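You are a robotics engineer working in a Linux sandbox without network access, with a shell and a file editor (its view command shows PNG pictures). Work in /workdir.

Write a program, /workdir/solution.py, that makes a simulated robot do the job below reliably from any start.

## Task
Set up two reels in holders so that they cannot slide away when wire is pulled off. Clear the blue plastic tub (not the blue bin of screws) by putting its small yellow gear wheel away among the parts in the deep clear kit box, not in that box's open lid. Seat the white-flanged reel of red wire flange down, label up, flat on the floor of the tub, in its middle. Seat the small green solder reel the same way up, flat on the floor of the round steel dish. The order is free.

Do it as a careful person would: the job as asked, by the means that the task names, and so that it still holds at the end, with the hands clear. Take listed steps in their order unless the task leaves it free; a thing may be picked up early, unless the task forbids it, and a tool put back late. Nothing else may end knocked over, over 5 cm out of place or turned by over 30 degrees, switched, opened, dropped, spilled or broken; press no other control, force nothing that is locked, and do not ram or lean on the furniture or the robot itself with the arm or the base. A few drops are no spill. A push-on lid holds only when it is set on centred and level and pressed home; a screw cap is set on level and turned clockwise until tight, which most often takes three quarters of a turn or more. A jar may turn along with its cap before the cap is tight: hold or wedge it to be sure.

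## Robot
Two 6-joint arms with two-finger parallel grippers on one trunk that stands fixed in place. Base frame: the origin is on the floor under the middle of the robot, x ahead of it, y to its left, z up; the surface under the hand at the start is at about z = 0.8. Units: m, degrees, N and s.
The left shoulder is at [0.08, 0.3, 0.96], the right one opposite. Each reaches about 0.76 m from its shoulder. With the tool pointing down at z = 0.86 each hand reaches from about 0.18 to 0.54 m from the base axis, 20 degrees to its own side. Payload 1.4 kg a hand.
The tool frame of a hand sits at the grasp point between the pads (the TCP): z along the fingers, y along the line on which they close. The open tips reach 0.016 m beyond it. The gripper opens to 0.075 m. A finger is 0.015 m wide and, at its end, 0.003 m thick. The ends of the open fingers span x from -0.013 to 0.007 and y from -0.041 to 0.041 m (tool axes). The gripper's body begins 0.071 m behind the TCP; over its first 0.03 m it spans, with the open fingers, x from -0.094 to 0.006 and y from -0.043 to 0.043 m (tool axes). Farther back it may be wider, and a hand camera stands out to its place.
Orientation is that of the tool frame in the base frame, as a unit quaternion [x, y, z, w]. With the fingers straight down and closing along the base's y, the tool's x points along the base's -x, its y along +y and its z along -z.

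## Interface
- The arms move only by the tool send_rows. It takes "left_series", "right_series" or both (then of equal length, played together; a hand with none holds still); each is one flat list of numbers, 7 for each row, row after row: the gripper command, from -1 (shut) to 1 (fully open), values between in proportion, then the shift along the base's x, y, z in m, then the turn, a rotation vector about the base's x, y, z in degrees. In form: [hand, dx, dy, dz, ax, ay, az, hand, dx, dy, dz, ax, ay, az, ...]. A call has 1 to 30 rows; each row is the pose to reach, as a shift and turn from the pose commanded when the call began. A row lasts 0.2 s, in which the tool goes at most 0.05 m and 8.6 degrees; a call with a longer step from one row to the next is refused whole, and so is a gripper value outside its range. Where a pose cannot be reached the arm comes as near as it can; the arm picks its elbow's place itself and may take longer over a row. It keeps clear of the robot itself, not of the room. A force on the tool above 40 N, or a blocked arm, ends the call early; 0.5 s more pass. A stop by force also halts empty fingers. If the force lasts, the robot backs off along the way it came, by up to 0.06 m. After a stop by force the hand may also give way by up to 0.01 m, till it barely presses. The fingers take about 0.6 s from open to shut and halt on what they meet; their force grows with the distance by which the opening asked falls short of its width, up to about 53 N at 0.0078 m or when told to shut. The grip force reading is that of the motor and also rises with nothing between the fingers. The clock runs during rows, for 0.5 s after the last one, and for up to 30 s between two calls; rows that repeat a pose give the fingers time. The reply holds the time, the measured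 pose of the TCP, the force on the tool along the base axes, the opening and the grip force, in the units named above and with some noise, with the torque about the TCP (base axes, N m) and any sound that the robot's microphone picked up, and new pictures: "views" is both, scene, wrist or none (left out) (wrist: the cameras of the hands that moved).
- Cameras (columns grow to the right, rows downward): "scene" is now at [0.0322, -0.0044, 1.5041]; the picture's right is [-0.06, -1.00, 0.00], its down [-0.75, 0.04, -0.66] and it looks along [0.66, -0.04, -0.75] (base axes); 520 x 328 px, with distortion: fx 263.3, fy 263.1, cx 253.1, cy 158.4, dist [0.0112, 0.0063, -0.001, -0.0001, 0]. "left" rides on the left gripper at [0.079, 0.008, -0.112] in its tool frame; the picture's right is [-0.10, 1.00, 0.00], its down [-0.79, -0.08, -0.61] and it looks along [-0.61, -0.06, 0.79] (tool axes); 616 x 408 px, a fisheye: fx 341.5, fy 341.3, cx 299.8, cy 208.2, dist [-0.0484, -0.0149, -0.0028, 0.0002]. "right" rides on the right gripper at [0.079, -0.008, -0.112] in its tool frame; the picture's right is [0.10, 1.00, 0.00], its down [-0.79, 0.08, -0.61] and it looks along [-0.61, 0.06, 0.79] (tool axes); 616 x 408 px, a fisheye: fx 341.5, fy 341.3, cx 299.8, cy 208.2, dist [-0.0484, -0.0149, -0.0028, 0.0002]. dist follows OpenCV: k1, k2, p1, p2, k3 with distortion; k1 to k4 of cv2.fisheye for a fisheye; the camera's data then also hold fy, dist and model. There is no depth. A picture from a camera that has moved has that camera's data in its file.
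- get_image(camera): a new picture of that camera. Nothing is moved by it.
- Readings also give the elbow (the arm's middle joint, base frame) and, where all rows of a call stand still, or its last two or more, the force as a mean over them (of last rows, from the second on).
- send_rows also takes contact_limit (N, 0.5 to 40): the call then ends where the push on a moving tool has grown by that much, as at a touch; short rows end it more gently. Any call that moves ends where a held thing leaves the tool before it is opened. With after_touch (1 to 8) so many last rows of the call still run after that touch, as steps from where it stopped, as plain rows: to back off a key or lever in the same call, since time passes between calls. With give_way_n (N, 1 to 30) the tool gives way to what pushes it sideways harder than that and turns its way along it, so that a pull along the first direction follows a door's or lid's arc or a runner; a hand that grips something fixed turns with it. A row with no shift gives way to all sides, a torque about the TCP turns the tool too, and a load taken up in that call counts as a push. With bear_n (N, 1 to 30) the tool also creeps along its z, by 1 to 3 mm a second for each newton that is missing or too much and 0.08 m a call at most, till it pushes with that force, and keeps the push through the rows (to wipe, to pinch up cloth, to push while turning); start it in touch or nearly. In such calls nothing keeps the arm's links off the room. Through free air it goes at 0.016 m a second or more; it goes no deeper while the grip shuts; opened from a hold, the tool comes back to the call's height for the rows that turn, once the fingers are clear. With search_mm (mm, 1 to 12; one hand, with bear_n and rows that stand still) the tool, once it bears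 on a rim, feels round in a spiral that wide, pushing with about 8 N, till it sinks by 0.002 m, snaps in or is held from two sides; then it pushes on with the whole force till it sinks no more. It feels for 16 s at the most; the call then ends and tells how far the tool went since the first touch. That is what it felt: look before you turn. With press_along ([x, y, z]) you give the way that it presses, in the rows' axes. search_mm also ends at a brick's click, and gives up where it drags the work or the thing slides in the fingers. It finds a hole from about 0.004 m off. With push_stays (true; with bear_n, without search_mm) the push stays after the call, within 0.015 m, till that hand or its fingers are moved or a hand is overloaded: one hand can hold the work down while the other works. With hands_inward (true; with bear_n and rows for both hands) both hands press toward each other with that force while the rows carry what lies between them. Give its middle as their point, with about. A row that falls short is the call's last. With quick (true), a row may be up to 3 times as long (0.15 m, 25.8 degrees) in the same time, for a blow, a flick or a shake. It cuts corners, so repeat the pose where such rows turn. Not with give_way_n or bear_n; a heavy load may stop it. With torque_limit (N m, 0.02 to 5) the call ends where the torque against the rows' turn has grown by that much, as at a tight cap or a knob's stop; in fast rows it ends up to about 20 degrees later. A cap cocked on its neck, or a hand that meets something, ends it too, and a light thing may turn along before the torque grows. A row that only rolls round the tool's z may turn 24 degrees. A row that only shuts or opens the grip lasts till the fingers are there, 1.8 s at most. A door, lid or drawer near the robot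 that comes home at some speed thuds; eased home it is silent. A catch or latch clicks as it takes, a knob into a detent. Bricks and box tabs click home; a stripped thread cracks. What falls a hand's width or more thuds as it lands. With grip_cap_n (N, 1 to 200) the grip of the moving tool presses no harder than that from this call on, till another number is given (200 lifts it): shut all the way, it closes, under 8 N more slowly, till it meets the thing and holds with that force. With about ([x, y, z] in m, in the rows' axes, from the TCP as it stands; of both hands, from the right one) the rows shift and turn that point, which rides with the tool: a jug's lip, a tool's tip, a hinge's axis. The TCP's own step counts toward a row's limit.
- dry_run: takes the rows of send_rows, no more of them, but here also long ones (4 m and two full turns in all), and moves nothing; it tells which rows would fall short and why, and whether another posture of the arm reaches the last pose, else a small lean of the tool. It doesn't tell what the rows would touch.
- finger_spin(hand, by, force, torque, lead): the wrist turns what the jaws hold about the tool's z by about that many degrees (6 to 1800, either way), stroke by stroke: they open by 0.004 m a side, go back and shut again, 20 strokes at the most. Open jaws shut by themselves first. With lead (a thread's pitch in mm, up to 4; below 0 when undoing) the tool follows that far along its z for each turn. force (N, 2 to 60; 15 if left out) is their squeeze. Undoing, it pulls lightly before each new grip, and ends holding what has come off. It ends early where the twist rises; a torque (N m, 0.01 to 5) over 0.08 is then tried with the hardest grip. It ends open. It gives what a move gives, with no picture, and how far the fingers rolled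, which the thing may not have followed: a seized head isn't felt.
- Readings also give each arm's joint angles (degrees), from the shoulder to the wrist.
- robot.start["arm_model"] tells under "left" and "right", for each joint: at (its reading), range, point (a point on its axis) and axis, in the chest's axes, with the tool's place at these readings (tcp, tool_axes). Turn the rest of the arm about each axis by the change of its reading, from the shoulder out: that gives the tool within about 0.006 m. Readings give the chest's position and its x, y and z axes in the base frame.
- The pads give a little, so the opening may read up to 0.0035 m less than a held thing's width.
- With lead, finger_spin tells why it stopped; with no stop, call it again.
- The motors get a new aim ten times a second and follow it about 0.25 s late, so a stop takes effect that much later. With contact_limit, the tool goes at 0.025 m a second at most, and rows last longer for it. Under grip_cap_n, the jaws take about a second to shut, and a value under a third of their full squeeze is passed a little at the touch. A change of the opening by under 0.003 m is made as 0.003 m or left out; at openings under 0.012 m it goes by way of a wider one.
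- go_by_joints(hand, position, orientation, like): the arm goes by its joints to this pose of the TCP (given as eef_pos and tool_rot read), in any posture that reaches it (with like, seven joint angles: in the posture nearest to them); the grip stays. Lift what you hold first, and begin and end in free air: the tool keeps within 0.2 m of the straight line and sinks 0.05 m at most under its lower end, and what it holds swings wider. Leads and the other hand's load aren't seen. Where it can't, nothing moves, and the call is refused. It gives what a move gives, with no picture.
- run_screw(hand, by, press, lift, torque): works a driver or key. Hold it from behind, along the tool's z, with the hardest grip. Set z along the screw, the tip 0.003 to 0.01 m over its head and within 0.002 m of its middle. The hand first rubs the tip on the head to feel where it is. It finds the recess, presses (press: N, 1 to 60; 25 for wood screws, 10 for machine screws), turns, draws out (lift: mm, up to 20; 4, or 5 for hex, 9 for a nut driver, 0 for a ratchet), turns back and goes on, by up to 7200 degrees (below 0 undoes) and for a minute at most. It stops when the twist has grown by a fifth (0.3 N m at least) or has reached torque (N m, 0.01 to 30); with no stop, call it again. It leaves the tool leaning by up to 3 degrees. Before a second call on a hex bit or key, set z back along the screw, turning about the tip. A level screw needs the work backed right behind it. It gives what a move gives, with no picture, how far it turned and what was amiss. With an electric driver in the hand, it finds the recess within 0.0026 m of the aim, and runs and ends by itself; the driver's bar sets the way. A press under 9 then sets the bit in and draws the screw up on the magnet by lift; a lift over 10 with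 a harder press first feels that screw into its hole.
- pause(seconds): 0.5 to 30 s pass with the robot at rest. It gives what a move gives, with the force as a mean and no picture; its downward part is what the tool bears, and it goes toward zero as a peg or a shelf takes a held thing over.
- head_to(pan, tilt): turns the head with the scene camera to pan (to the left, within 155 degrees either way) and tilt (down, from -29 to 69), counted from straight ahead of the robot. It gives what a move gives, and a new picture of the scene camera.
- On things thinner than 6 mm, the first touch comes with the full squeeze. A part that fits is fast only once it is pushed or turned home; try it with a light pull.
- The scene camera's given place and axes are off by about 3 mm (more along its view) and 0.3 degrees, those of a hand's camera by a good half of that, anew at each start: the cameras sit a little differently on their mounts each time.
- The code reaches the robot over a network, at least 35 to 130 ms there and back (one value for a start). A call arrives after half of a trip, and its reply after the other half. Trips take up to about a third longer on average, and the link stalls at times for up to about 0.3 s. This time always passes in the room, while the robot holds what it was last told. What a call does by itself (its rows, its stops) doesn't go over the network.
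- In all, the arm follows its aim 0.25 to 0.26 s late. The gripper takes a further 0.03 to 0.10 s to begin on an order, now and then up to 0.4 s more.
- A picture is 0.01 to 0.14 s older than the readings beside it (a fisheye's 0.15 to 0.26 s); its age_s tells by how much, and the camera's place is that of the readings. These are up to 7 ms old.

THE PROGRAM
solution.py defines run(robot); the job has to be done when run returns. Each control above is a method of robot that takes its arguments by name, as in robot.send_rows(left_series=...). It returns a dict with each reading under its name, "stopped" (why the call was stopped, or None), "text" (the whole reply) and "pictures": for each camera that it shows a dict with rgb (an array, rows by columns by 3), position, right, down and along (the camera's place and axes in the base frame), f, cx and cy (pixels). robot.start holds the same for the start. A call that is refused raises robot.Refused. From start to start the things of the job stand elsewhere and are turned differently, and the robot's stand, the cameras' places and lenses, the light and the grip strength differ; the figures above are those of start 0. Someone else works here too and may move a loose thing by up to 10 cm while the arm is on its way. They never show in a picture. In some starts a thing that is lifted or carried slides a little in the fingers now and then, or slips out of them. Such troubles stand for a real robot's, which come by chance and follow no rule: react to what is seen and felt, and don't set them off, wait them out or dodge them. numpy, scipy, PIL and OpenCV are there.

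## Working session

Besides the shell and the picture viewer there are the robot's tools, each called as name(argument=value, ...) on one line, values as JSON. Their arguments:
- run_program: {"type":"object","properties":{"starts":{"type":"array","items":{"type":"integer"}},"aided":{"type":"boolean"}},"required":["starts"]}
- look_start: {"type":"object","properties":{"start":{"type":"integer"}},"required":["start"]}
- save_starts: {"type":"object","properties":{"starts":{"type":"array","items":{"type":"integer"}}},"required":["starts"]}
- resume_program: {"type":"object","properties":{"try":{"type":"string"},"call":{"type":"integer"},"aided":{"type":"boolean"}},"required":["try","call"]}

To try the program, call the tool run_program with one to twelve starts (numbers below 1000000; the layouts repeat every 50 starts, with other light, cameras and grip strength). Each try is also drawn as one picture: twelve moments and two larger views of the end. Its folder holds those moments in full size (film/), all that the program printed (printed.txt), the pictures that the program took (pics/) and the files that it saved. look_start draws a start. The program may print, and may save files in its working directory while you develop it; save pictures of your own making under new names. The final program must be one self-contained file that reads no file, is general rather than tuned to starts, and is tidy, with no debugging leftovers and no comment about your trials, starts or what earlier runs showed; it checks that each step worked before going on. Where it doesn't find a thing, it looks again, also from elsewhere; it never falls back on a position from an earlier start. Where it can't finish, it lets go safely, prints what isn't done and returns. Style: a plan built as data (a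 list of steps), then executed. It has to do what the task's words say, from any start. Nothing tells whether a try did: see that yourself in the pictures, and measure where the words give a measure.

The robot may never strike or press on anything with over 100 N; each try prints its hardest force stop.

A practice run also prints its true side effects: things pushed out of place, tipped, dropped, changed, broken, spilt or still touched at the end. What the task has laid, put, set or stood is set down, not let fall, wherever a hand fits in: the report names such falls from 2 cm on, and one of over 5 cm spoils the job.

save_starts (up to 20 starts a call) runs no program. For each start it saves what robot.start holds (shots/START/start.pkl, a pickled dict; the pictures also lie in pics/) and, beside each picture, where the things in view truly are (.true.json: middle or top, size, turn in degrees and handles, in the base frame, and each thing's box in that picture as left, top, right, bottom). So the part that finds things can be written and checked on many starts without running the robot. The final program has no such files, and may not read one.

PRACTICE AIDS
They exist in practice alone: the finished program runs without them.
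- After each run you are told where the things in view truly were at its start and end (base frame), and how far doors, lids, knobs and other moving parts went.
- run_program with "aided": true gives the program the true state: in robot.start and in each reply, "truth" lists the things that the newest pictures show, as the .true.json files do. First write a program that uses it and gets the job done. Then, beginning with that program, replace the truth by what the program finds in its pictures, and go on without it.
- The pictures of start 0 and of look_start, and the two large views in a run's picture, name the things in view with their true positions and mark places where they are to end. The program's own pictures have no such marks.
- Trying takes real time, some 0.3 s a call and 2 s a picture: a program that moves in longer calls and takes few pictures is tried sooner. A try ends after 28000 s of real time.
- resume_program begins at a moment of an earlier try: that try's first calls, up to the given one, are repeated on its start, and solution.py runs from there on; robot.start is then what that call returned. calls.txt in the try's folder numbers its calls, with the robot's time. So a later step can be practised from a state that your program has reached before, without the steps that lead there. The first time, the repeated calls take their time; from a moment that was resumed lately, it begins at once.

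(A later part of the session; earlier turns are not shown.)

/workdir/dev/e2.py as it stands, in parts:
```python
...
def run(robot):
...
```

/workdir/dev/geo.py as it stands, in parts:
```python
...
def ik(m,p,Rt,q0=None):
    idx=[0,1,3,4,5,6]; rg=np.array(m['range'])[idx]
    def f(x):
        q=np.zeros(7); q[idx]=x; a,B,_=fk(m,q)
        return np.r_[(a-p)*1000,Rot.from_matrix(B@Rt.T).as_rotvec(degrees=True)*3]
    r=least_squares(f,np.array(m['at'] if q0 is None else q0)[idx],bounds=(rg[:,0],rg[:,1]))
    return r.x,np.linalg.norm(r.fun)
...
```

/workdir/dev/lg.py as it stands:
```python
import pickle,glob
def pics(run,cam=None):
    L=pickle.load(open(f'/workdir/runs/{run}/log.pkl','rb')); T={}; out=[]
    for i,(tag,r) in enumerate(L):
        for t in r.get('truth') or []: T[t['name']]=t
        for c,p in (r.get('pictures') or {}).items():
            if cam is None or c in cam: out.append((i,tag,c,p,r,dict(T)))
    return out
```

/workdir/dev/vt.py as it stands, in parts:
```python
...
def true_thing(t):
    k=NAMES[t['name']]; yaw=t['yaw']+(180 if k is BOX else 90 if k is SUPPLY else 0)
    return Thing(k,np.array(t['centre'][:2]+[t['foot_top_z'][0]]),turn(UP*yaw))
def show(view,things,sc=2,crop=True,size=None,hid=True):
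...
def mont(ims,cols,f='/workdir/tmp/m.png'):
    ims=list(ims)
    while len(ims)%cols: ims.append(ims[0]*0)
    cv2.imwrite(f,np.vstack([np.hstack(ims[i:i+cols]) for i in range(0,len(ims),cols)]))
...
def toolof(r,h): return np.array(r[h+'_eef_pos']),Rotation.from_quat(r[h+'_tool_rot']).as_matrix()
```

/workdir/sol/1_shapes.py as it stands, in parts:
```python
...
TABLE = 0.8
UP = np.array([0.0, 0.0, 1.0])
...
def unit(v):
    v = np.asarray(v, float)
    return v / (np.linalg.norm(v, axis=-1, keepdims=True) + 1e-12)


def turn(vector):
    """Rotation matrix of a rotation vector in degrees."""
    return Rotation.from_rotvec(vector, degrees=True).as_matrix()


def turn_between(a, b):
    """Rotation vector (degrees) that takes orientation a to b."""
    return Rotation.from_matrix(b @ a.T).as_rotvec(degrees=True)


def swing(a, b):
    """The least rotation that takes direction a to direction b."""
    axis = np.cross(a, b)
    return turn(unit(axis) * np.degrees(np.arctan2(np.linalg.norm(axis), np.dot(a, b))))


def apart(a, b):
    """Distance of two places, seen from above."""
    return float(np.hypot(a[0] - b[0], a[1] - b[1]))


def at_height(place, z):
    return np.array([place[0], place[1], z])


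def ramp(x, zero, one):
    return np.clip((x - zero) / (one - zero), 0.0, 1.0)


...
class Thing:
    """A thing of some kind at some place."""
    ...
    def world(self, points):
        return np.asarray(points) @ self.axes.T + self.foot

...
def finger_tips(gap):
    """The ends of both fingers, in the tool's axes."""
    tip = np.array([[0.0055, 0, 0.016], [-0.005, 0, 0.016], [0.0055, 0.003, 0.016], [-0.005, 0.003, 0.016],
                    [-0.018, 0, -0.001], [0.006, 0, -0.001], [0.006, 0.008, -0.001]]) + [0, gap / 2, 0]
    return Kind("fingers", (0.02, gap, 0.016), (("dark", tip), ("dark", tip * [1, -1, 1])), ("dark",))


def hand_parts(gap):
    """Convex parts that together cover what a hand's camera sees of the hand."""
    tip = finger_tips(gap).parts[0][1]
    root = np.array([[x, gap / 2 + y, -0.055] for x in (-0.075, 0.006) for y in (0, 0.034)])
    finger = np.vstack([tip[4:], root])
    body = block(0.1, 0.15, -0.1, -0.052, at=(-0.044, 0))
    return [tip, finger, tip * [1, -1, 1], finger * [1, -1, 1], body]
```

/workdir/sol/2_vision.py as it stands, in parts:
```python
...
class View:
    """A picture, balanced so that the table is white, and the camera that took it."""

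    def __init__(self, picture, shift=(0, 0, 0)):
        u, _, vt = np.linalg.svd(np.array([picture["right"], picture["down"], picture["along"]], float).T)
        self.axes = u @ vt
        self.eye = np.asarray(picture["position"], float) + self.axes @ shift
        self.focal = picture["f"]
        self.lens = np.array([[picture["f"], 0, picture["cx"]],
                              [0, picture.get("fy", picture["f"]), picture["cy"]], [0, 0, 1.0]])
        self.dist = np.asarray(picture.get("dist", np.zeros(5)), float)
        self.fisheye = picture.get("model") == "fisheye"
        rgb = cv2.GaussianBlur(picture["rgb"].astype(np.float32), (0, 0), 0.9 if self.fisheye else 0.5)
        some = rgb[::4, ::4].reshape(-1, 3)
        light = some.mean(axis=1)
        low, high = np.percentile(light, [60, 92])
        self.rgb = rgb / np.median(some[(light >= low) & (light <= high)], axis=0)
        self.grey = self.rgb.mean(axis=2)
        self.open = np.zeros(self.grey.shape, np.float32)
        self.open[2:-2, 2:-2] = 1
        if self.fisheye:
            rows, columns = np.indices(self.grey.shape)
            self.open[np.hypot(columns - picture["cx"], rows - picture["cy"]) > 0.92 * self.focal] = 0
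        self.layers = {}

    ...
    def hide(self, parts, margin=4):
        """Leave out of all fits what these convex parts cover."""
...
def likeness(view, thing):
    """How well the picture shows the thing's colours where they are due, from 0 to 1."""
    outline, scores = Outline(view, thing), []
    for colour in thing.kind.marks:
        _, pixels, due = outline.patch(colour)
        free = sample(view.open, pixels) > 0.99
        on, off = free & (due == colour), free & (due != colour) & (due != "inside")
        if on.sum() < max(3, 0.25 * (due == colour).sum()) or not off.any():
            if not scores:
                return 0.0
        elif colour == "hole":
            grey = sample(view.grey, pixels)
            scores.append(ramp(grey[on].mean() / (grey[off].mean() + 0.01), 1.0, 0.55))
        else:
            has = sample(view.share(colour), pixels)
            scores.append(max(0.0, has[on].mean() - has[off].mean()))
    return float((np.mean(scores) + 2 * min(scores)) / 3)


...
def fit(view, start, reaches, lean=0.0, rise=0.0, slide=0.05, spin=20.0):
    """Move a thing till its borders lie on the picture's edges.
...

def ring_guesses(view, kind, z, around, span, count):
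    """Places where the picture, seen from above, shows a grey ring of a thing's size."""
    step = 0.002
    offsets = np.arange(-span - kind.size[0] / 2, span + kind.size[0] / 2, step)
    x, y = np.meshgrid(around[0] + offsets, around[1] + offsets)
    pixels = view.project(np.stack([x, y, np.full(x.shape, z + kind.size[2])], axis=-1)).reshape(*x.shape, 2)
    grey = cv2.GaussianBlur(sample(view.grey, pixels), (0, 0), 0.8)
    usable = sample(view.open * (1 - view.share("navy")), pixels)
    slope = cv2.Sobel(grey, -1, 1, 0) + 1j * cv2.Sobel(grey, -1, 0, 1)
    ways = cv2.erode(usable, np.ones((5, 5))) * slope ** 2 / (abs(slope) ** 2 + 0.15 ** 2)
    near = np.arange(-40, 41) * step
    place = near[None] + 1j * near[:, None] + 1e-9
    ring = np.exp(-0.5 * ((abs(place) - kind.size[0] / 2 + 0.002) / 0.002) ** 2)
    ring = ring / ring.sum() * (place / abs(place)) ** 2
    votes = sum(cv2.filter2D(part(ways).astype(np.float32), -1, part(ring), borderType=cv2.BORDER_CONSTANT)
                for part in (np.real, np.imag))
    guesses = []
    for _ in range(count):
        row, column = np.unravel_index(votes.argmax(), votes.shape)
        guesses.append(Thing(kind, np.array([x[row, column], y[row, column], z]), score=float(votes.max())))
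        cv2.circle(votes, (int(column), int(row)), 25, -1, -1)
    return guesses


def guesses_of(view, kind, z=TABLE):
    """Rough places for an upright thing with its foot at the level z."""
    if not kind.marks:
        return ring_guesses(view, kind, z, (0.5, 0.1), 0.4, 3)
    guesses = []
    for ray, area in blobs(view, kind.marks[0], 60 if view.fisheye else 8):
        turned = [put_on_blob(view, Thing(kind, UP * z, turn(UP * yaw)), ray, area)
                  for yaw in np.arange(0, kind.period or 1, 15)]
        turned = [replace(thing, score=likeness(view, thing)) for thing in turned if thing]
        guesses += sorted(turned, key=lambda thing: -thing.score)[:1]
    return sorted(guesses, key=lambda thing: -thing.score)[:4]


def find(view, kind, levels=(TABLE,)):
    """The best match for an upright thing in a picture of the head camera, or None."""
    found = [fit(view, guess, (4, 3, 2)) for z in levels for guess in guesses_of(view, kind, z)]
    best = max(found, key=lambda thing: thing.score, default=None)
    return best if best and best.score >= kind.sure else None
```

View /workdir/tmp/m.png

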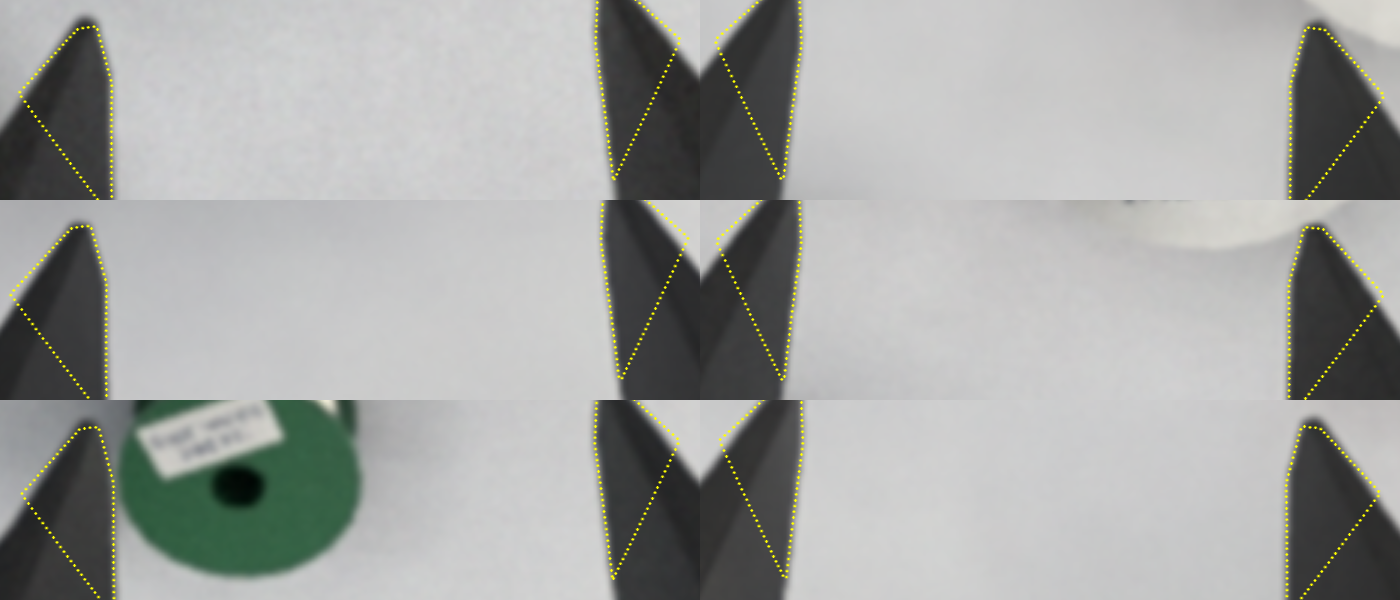

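```bash
cd /workdir && cat > dev/t_dish.py <<'E'
exec(open('/workdir/dev/vt.py').read())
S=[]
for s in range(40):
    d=pickle.load(open(f'/workdir/shots/{s}/start.pkl','rb'))
    T={t['name']:t for c in('scene','left','right') for t in json.load(open(f'/workdir/shots/{s}/pics/000_{c}.true.json'))['things']}
    S.append((s,View(d['pictures']['scene']),T))
for run in('004_start1','004_start2','004_start4','004_start9'):
    q=pics(run,('scene',))[1]; S.append((run[4:],View(q[3]),q[5]))
tr=[];fa=[]
for s,v,T in S:
    if 'steel parts dish' not in T: continue
    th=true_thing(T['steel parts dish'])
    for g in guesses_of(v,DISH): (tr if apart(g.foot,th.foot)<.02 else fa).append(round(g.score,2))
print(sorted(tr)); print(sorted(fa)[::-1][:12])
ims=[]
for run in('004_start1','004_start2','004_start4','004_start9'):
    for i,tag,c,p,r,T in pics(run,('left','right')):
        P,R=toolof(r,c); v=View(p); v.hide([q@R.T+P for q in hand_parts(r[c+'_finger_gap'])])
        if tag=='steel parts dish':
            th=true_thing(T[tag]); G=ring_guesses(v,DISH,.8,th.foot,.12,2); f=fit(v,G[0],(8,4,2,2),4,.006)
            print(run,'dish',[round(g.score,2) for g in G],(G[0].foot-th.foot)*1000,(f.foot-th.foot)*1000,round(f.lean,1),round(f.score,2))
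        if tag=='box':
            th=true_thing(T['deep kit box']); f=fit(v,th,(16,12,8,4,2,2),4,.006)
            s=[-.04,-.031,.038]
            print(run,'box',(f.world(s)-th.world(s))*1000,turn_between(th.axes,f.axes),round(f.score,2)); ims.append(show(v,[f],1.5)[:330,100:800])
mont(ims,2)
E
python3 dev/t_dish.py
```

```text
[0.61, 0.69, 0.72, 0.72, 0.73, 0.73, 0.73, 0.74, 0.75, 0.75, 0.75, 0.76, 0.76, 0.76, 0.76, 0.77, 0.78, 0.78, 0.78, 0.78, 0.78, 0.78, 0.79, 0.79, 0.79, 0.79, 0.79, 0.8, 0.8, 0.81, 0.81, 0.82, 0.83, 0.84, 0.85, 0.86, 0.86, 0.86, 0.86, 0.87, 0.88, 0.9]
[0.58, 0.55, 0.54, 0.54, 0.53, 0.52, 0.52, 0.51, 0.51, 0.51, 0.51, 0.51]
004_start1 box [ 1.6 -3.  -0.6] [ 0.1 -0.4  2.1] 0.53
004_start1 box [ 4.3  0.6 -2. ] [ 2.1 -0.2  1.4] 0.33
004_start1 dish [0.51, 0.38] [ 7.5 -0.5  0. ] [ 5.8  0.8 -0.3] 1.8 0.89
004_start1 dish [0.62, 0.31] [ 5.5 -2.5  0. ] [ 2.4 -0.2  2.9] 1.0 0.9
004_start1 dish [0.51, 0.2] [ 5.5 -2.5  0. ] [ 3.5 -0.3  1.7] 0.4 0.79
004_start2 box [  5.    4.5 -12.2] [ 3.3 -0.4 -0.3] 0.32
004_start2 box [4.7 4.8 5.1] [ 1.6 -1.7  0.4] 0.15
004_start2 dish [0.46, 0.3] [1.5 3.5 0. ] [-0.   2.8 -1.1] 2.3 0.89
004_start2 dish [0.61, 0.24] [1.5 3.5 0. ] [ 0.8  2.9 -0.9] 1.6 0.85
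004_start2 dish [0.51, 0.21] [-0.5  3.5  0. ] [ 2.9  2.1 -3. ] 0.7 0.9
004_start4 box [ 3.6 -3.9 -2.1] [ 0.1 -0.3  9. ] 0.0
004_start4 box [ 3.4  0.8 -6.6] [ 0.4  0.8 -2.2] 0.26
004_start4 dish [0.4, 0.37] [-2.5 13.5  0. ] [ 1.9  7.2 -6.2] 1.4 0.86
004_start4 dish [0.52, 0.29] [-0.5  9.5  0. ] [-0.1  7.1 -2.9] 2.0 0.88
004_start4 dish [0.52, 0.19] [-2.5  7.5  0. ] [-0.6  6.2 -2.1] 1.1 0.92
004_start9 box [-2.6  1.7 -0.8] [ 2.1  1.2 -4.6] 0.34
004_start9 box [ 0.4 -0.2  0.8] [-0.4 -0.5 -3.3] 0.15
004_start9 dish [0.55, 0.31] [ 15.5 -18.5   0. ] [ 14.1 -15.5   4.9] 1.3 0.8
004_start9 dish [0.49, 0.32] [  7.5 -14.5   0. ] [  8.  -14.4   2.5] 5.2 0.84
004_start9 dish [0.42, 0.27] [-4.5 -6.5  0. ] [-0.9 -9.   1.3] 1.4 0.57
```

View /workdir/tmp/m.png

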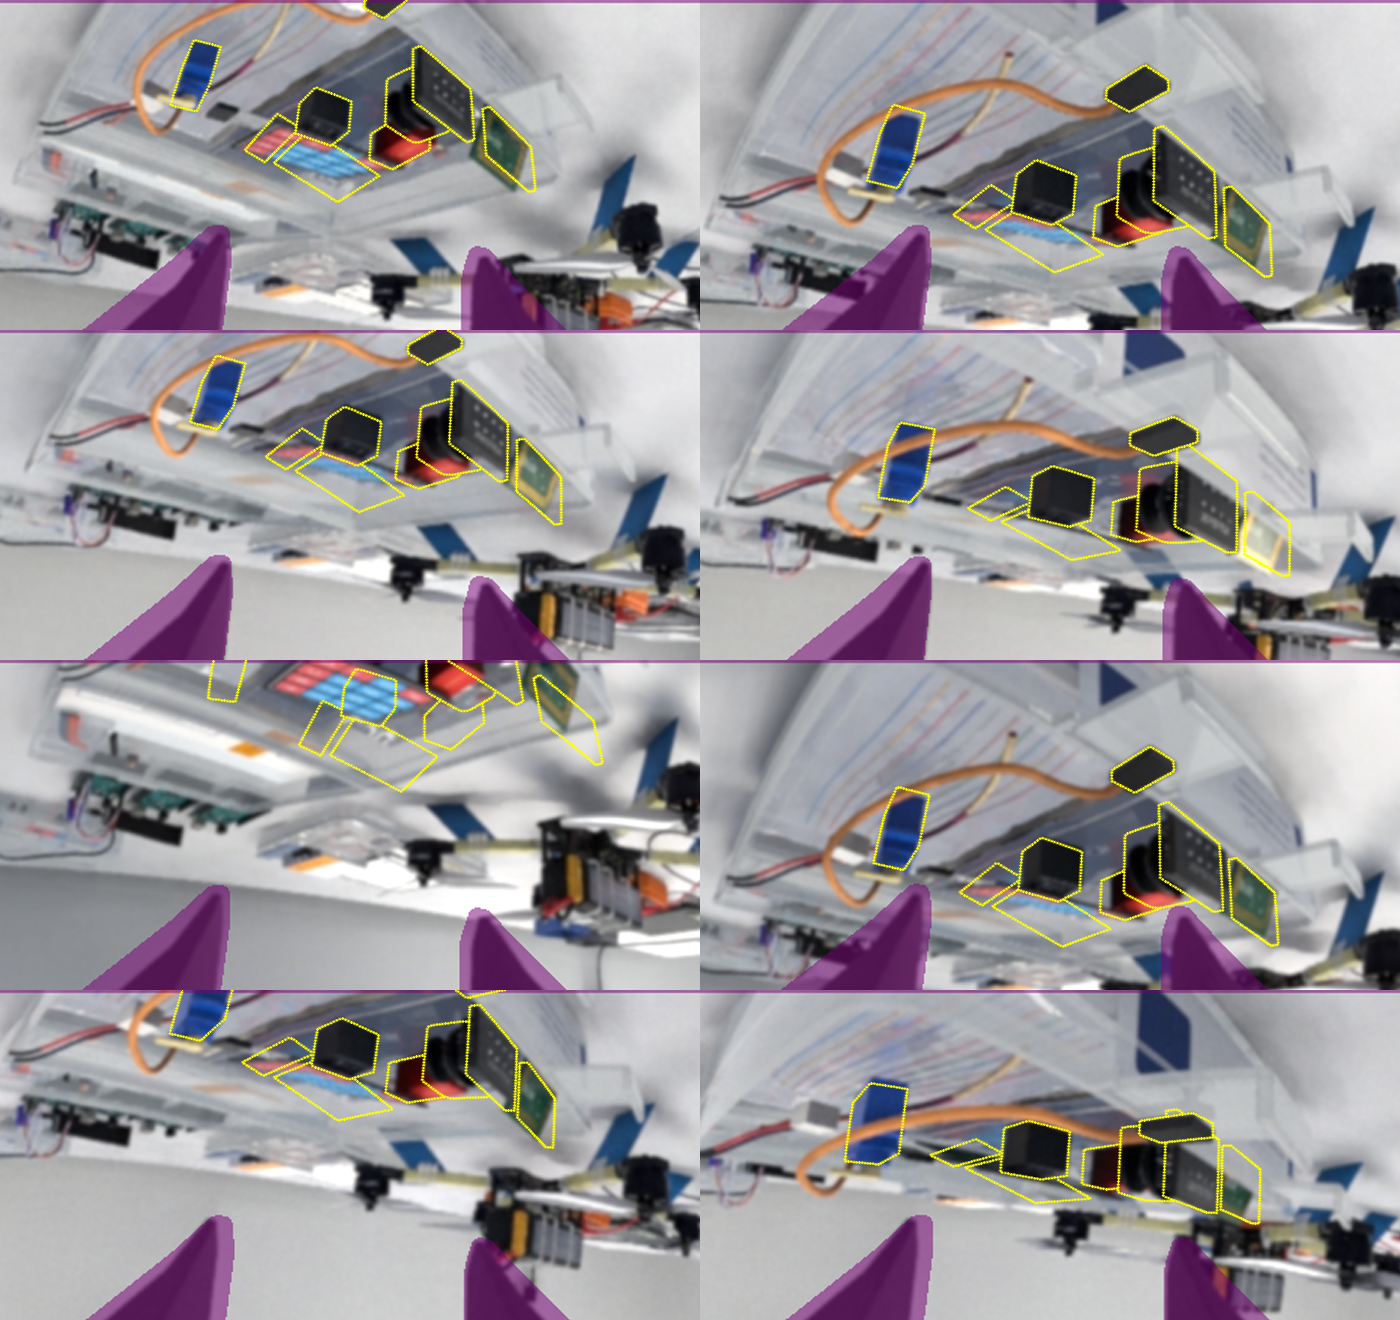

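```bash
cd /workdir && python3 - <<'E'
import re
s=open('sol/2_vision.py').read()
s=s.replace('''    return float((np.mean(scores) + 2 * min(scores)) / 3)
''','''    scores = sorted(scores)[-3:]
    return float((np.mean(scores) + 2 * scores[0]) / 3)
''')
s=s.replace('''def ring_guesses(view, kind, z, around, span, count):
    """Places where the picture, seen from above, shows a grey ring of a thing's size."""''','''def ring_guess(view, kind, z, around, span):
    """The place where the picture, seen from above, best shows a grey ring of a thing's size."""''')
a=s.index('    guesses = []\n    for _ in range(count):'); b=s.index('    guesses = []\n    for ray, area')
s=s[:a]+'''    best = np.unravel_index(votes.argmax(), votes.shape)
    return [Thing(kind, np.array([x[best], y[best], z]))] if votes[best] > (0.25 if view.fisheye else 0.58) else []


def guesses_of(view, kind, z, around, span):
    """Rough places for an upright thing with its foot at the level z, within a span around a place."""
    if not kind.marks:
        return ring_guess(view, kind, z, around, span)
'''+s[b:]
s=s.replace("for thing in turned if thing]","for thing in turned\n                  if thing and apart(thing.foot, around) < span]")
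s=s[:s.index('def find(view')]+'''def find(view, kind, levels, around=(0.55, 0.0), span=0.5, starts=()):
    """The best match for a thing in a picture, or None."""
    starts = [*starts, *(guess for z in levels for guess in guesses_of(view, kind, z, around, span))]
    found = [fit(view, start, (16, 12, 8, 4, 2, 2), lean=4, rise=0.006) if view.fisheye else fit(view, start, (4, 3, 2))
             for start in starts]
    best = max(found, key=lambda thing: thing.score, default=None)
    return best if best and best.score >= kind.sure else None
'''
s=s.replace('''    def __init__(self, picture, shift=(0, 0, 0)):
''','''    def __init__(self, picture):
''').replace('''np.asarray(picture["position"], float) + self.axes @ shift''','''np.asarray(picture["position"], float)''')
open('sol/2_vision.py','w').write(s)
s=open('sol/1_shapes.py').read()
s=s.replace("[0, gap / 2, 0]","[0, gap / 2 + 0.0003, 0]")
open('sol/1_shapes.py','w').write(s)
E
cat > sol/3_arm.py <<'E'


# ---------------------------------------------------------------------- arms

OPEN = 0.075        # widest opening of a gripper
LOW_THINGS = 0.032  # height allowed for whatever else lies on the bench


class Stuck(Exception):
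    """A step can't go on the way it was begun."""


def tool_axes(heading, tilt, roll=0.0):
    """Tool axes with the fingers tilted from straight down toward a heading; takes arrays too."""
    angles = np.stack(np.broadcast_arrays(heading, 180 - np.asarray(tilt, float), roll), axis=-1)
    return Rotation.from_euler("ZYZ", angles, degrees=True).as_matrix()


def hand_points(gap):
    """Points on the fingers, body and camera of a hand, in the tool's axes."""
    sections = ((0.016, -0.005, 0.003), (0.008, -0.012, 0.005), (0, -0.018, 0.008), (-0.01, -0.028, 0.012),
                (-0.022, -0.04, 0.018), (-0.036, -0.055, 0.025), (-0.055, -0.075, 0.033))
    fingers = [(x, side * (gap / 2 + y), z) for z, back, thick in sections for x in (back, back / 2, 0.006)
               for y in (0, thick) for side in (-1, 1)]
    body = [(x, y, z) for x in (-0.094, -0.044, 0.006) for y in (-0.055, 0, 0.055) for z in (-0.07, -0.1, -0.16)]
    camera = [(x, y, z) for x in (0.03, 0.05, 0.072, 0.099) for y in (-0.022, 0, 0.022) for z in (-0.107, -0.135)]
    return np.array(fingers + body + camera)


class Terrain:
    """A map of how high the known things stand."""
    STEP, CORNER, SHAPE = 0.002, np.array([-0.1, -0.8]), (800, 600)

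    def __init__(self, things):
        heights = np.full(self.SHAPE, TABLE, np.float32)
        for thing in things:
            own = np.zeros_like(heights)
            for points in thing.kind.solids:
                points = thing.world(points)
                outline = cv2.convexHull(np.int32((points[:, :2] - self.CORNER) / self.STEP * 16))
                cv2.fillConvexPoly(own, outline, float(points[:, 2].max()), shift=4)
            heights = np.maximum(heights, own)
        self.heights, self.grown = heights, {}

    def room(self, points, margin):
        """How high points are above all that stands within a margin around them."""
        if margin not in self.grown:
            size = 2 * round(margin / self.STEP) + 1
            self.grown[margin] = cv2.dilate(self.heights, cv2.getStructuringElement(cv2.MORPH_ELLIPSE, (size, size)))
        cells = np.clip(np.rint((points[..., :2] - self.CORNER) / self.STEP).astype(int), 0,
                        np.subtract(self.SHAPE[::-1], 1))
        return points[..., 2] - self.grown[margin][cells[..., 1], cells[..., 0]]


class Arm:
    """What an arm can reach, from the robot's own model of it."""

    def __init__(self, model, chest):
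        base, shoulder, _, elbow, wrist, hinge, roller = np.array(model["point"]) + chest
        tcp, axes = np.array(model["tcp"]) + chest, np.array(model["tool_axes"]).T
        self.base = at_height(base, shoulder[2])
        self.ahead = apart(base, shoulder)
        self.length = np.linalg.norm(elbow - shoulder) + np.linalg.norm(wrist - elbow)
        self.hinge = np.array([(roller - tcp) @ axes[:, 0], 0, (hinge - tcp) @ axes[:, 2]])
        self.drop = np.linalg.norm(tcp + axes @ self.hinge - wrist)

    def heading(self, place):
        return float(np.degrees(np.arctan2(place[1] - self.base[1], place[0] - self.base[0])))

    def posture(self, place, axes):
        """For tool poses: the length that the arm has to spare, and its wrist's side bend and roll in degrees."""
        hinge = place + axes @ self.hinge - self.base
        out = unit(hinge * [1, 1, 0])
        side, along = np.cross(UP, out), axes[..., 2]
        bend = (along * side).sum(axis=-1)
        wrist = hinge - self.drop * unit(along - bend[..., None] * side) - self.ahead * out
        roll = np.arctan2((axes[..., 0] * side).sum(axis=-1), (axes[..., 1] * side).sum(axis=-1))
        return self.length - np.linalg.norm(wrist, axis=-1), np.degrees(np.arcsin(bend)), np.degrees(roll)

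    def strain(self, place, axes):
        """A cost for tool poses: under 1 where they are easy, over 10 where they are out of reach."""
        spare, bend, roll = self.posture(place, axes)
        return (ramp(spare, 0.03, 0.008) + 3 * ramp(spare, 0.012, 0.005) + np.maximum(0, 0.005 - spare) * 3000
                + (bend / 40) ** 2 + 0.5 * (roll / 90) ** 2 + np.maximum(0, abs(roll) - 100)
                + np.maximum(0, abs(bend) - 65))

    def within_reach(self, place, axes):
        """The place, drawn back toward the robot as far as is needed to reach it."""
        for _ in range(4):
            short = max(0.0, 0.006 - self.posture(place, axes)[0])
            place = place - short * unit((place - self.base) * [1, 1, 0])
        return place


class Hand:
    """One arm with its gripper and camera. Poses are the readings, corrected by what the camera has seen."""

    def __init__(self, robot, side):
        self.robot, self.side, self.reading = robot, side, robot.start
        self.arm = Arm(robot.start["arm_model"][side], np.array(robot.start["chest position"]))
        self.skew = np.eye(3)   # true tool axes in those that are read
        self.offsets = []       # where the camera has seen the fingers, from where they are due
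        self.opening = OPEN
        self.load = None        # the held thing, in the tool's axes
        self.parked = False
        self.calibrate(View(robot.start["pictures"][side]))

    @property
    def place(self):
        return np.array(self.reading[self.side + "_eef_pos"])

    @property
    def read_axes(self):
        return Rotation.from_quat(self.reading[self.side + "_tool_rot"]).as_matrix()

    @property
    def axes(self):
        return self.read_axes @ self.skew

    @property
    def gap(self):
        return self.reading[self.side + "_finger_gap"]

    @property
    def held(self):
        return replace(self.load, foot=self.place + self.axes @ self.load.foot, axes=self.axes @ self.load.axes)

    def hold(self, thing):
        self.load = replace(thing, foot=(thing.foot - self.place) @ self.axes, axes=self.axes.T @ thing.axes)

    def send(self, poses, **options):
        """Play rows of (shift, turn). True if they ran to their end."""
        grip = float(np.clip(2 * self.opening / OPEN - 1, -1, 1))
        rows = [float(value) for shift, rotation in poses for value in (grip, *shift, *rotation)]
        self.reading = self.robot.send_rows(**{self.side + "_series": rows}, **options)
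        self.parked = False
        if self.load and self.gap < 0.6 * self.load.kind.size[0]:
            name, self.load = self.load.kind.name, None
            raise Stuck(f"the {name} slipped out of the fingers")
        return not self.reading["stopped"]

    def rest(self, rows=1, **options):
        self.send([(np.zeros(3), np.zeros(3))] * rows, **options)

    def set_opening(self, opening):
        self.opening = opening
        self.rest(3)

    def move(self, *places, axes=None, pace=0.035, **options):
        """Go through the places in one call, turning to the axes on the longest leg."""
        points = np.array([self.place, *places]) - self.place
        rotation = np.zeros(3) if axes is None else turn_between(self.axes, axes)
        lengths = np.linalg.norm(np.diff(points, axis=0), axis=1)
        turning = lengths.argmax()
        counts = np.maximum(1, np.ceil(lengths / pace)).astype(int)
        counts[turning] = max(counts[turning], np.ceil(np.linalg.norm(rotation) / 7))
        poses = [(points[leg] + (points[leg + 1] - points[leg]) * share,
                  rotation * np.clip(leg - turning + share, 0, 1))
                 for leg, count in enumerate(counts) for share in np.arange(1, count + 1) / count]
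        while poses:
            (shift, turned), now, poses = poses[:30][-1], poses[:30], poses[30:]
            if not self.send(now, **options):
                return False
            poses = [(s - shift, turn_between(turn(turned), turn(t))) for s, t in poses]
        return True

    def settle(self, place, axes, within=0.001):
        """Go to a pose nearby and make up for the give of the joints."""
        for _ in range(5):
            miss = (place - self.place) * [1, 1, 0.5]
            if np.linalg.norm(miss) < within and np.linalg.norm(turn_between(self.axes, axes)) < 1000 * within:
                return
            if not self.move(place, axes=axes, pace=0.02):
                raise Stuck(f"the {self.side} hand met something")

    def travel(self, place, axes, terrain):
        """Go to a pose over the top of all that stands between."""
        place, start = self.arm.within_reach(place, axes), self.place
        points = hand_points(self.gap)
        if self.load:
            points = np.vstack([points, self.load.world(self.load.kind.solids[0])])
        rotation, shares = turn_between(self.axes, axes), np.linspace(0, 1, 30)
        swept = np.array([start + (place - start) * s + points @ (turn(rotation * s) @ self.axes).T for s in shares])
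        room = np.minimum(terrain.room(swept, 0.016), swept[..., 2] - TABLE - LOW_THINGS).min(axis=1)
        needed = start[2] + (place[2] - start[2]) * shares + 0.012 - room
        for lift in np.arange(0, 0.2, 0.005):
            first, last = (max(z, min(start[2], place[2]) + lift) for z in (start[2], place[2]))
            if (first + (last - first) * shares >= needed).all():
                break
        over = [self.arm.within_reach(at_height(start, first), self.axes),
                self.arm.within_reach(at_height(place, last), axes)]
        if not self.move(*over, place, axes=axes, pace=0.025 if self.load else 0.04):
            raise Stuck(f"the {self.side} hand met something on its way")

    def park(self, terrain):
        """Take the hand aside, where it is clear of the work and out of the head camera's way."""
        if not self.parked:
            outward = np.sign(self.arm.base[1])
            self.travel(self.arm.base + [0.24, 0.1 * outward, 0.06], tool_axes(15 * outward, 10), terrain)
            self.parked = True

    def calibrate(self, view):
        """Note where the camera sees the empty fingers."""
        tips = fit(view, Thing(finger_tips(self.gap), self.place, self.read_axes), (8, 5, 3, 2, 2), rise=0.002, slide=0.003)
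        if tips.score > 0.4:
            self.offsets.append((tips.foot - self.place) @ self.read_axes)

    def look(self):
        """A view from the hand's camera, with the hand itself left out."""
        self.rest(1)
        view = View(self.robot.get_image(camera=self.side)["pictures"][self.side])
        if not self.load and self.gap > 0.03 and len(self.offsets) < 9:
            self.calibrate(view)
        offset = np.median(self.offsets, axis=0) if self.offsets else 0
        view.eye = self.place + self.axes @ ((view.eye - self.place) @ self.read_axes - offset)
        view.axes = self.axes @ self.read_axes.T @ view.axes
        view.hide([self.place + points @ self.axes.T for points in hand_parts(self.gap)])
        return view

    def level_by(self, thing, view):
        """Correct the tool's axes, and the view, by a thing that stands upright; gives the thing as corrected."""
        righting = swing(thing.up, UP)
        skew = self.read_axes.T @ righting @ self.axes
        if np.linalg.norm(turn_between(np.eye(3), skew)) > 9:
            return thing
        self.skew = skew
        view.eye, view.axes = self.place + righting @ (view.eye - self.place), righting @ view.axes
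        return replace(thing, foot=self.place + righting @ (thing.foot - self.place), axes=righting @ thing.axes)
E
python3 - <<'E'
import sys; sys.path.insert(0,'/workdir/dev')
exec(open('/workdir/dev/vt.py').read())
import geo
d=pickle.load(open('/workdir/shots/0/start.pkl','rb')); m=d['arm_model']['right']
A=Arm(m,np.array(d['chest position'])); print(vars(A),A.hinge*1000)
for p,a in [((.5,-.1,.82),(25,20,0)),((.7,-.1,.85),(20,57,0)),((.66,-.1,.85),(10,45,50)),((.4,-.2,.85),(70,15,0))]:
    R=tool_axes(*a); q,e=geo.ik(m,np.array(p),R); print(q,round(e,2),np.array(A.posture(np.array(p),R))*[1000,1,1])
E
```

```text
{'base': array([ 0.1, -0.3,  1. ]), 'ahead': 0.020000249998437525, 'length': np.float64(0.5161680103314201), 'hinge': array([-0. ,  0. , -0.2]), 'drop': np.float64(0.07404465150914312)} [ -44.     0.  -166.3]
[24.4 44.7 79.2 36.1 89.8 -0.5] 0.0 [81.7  0.2 -0.5]
[16.8 61.  59.   3.1 87.3 -1.7] 0.0 [39.5  2.7 -1.7]
[16.4 55.2 64.7 15.2 94.5 54.5] 0.0 [50.1 -4.5 54.5]
[ 16.3  21.3 108.5  41.1  78.  -52.7] 0.0 [166.5  12.  -52.7]
```

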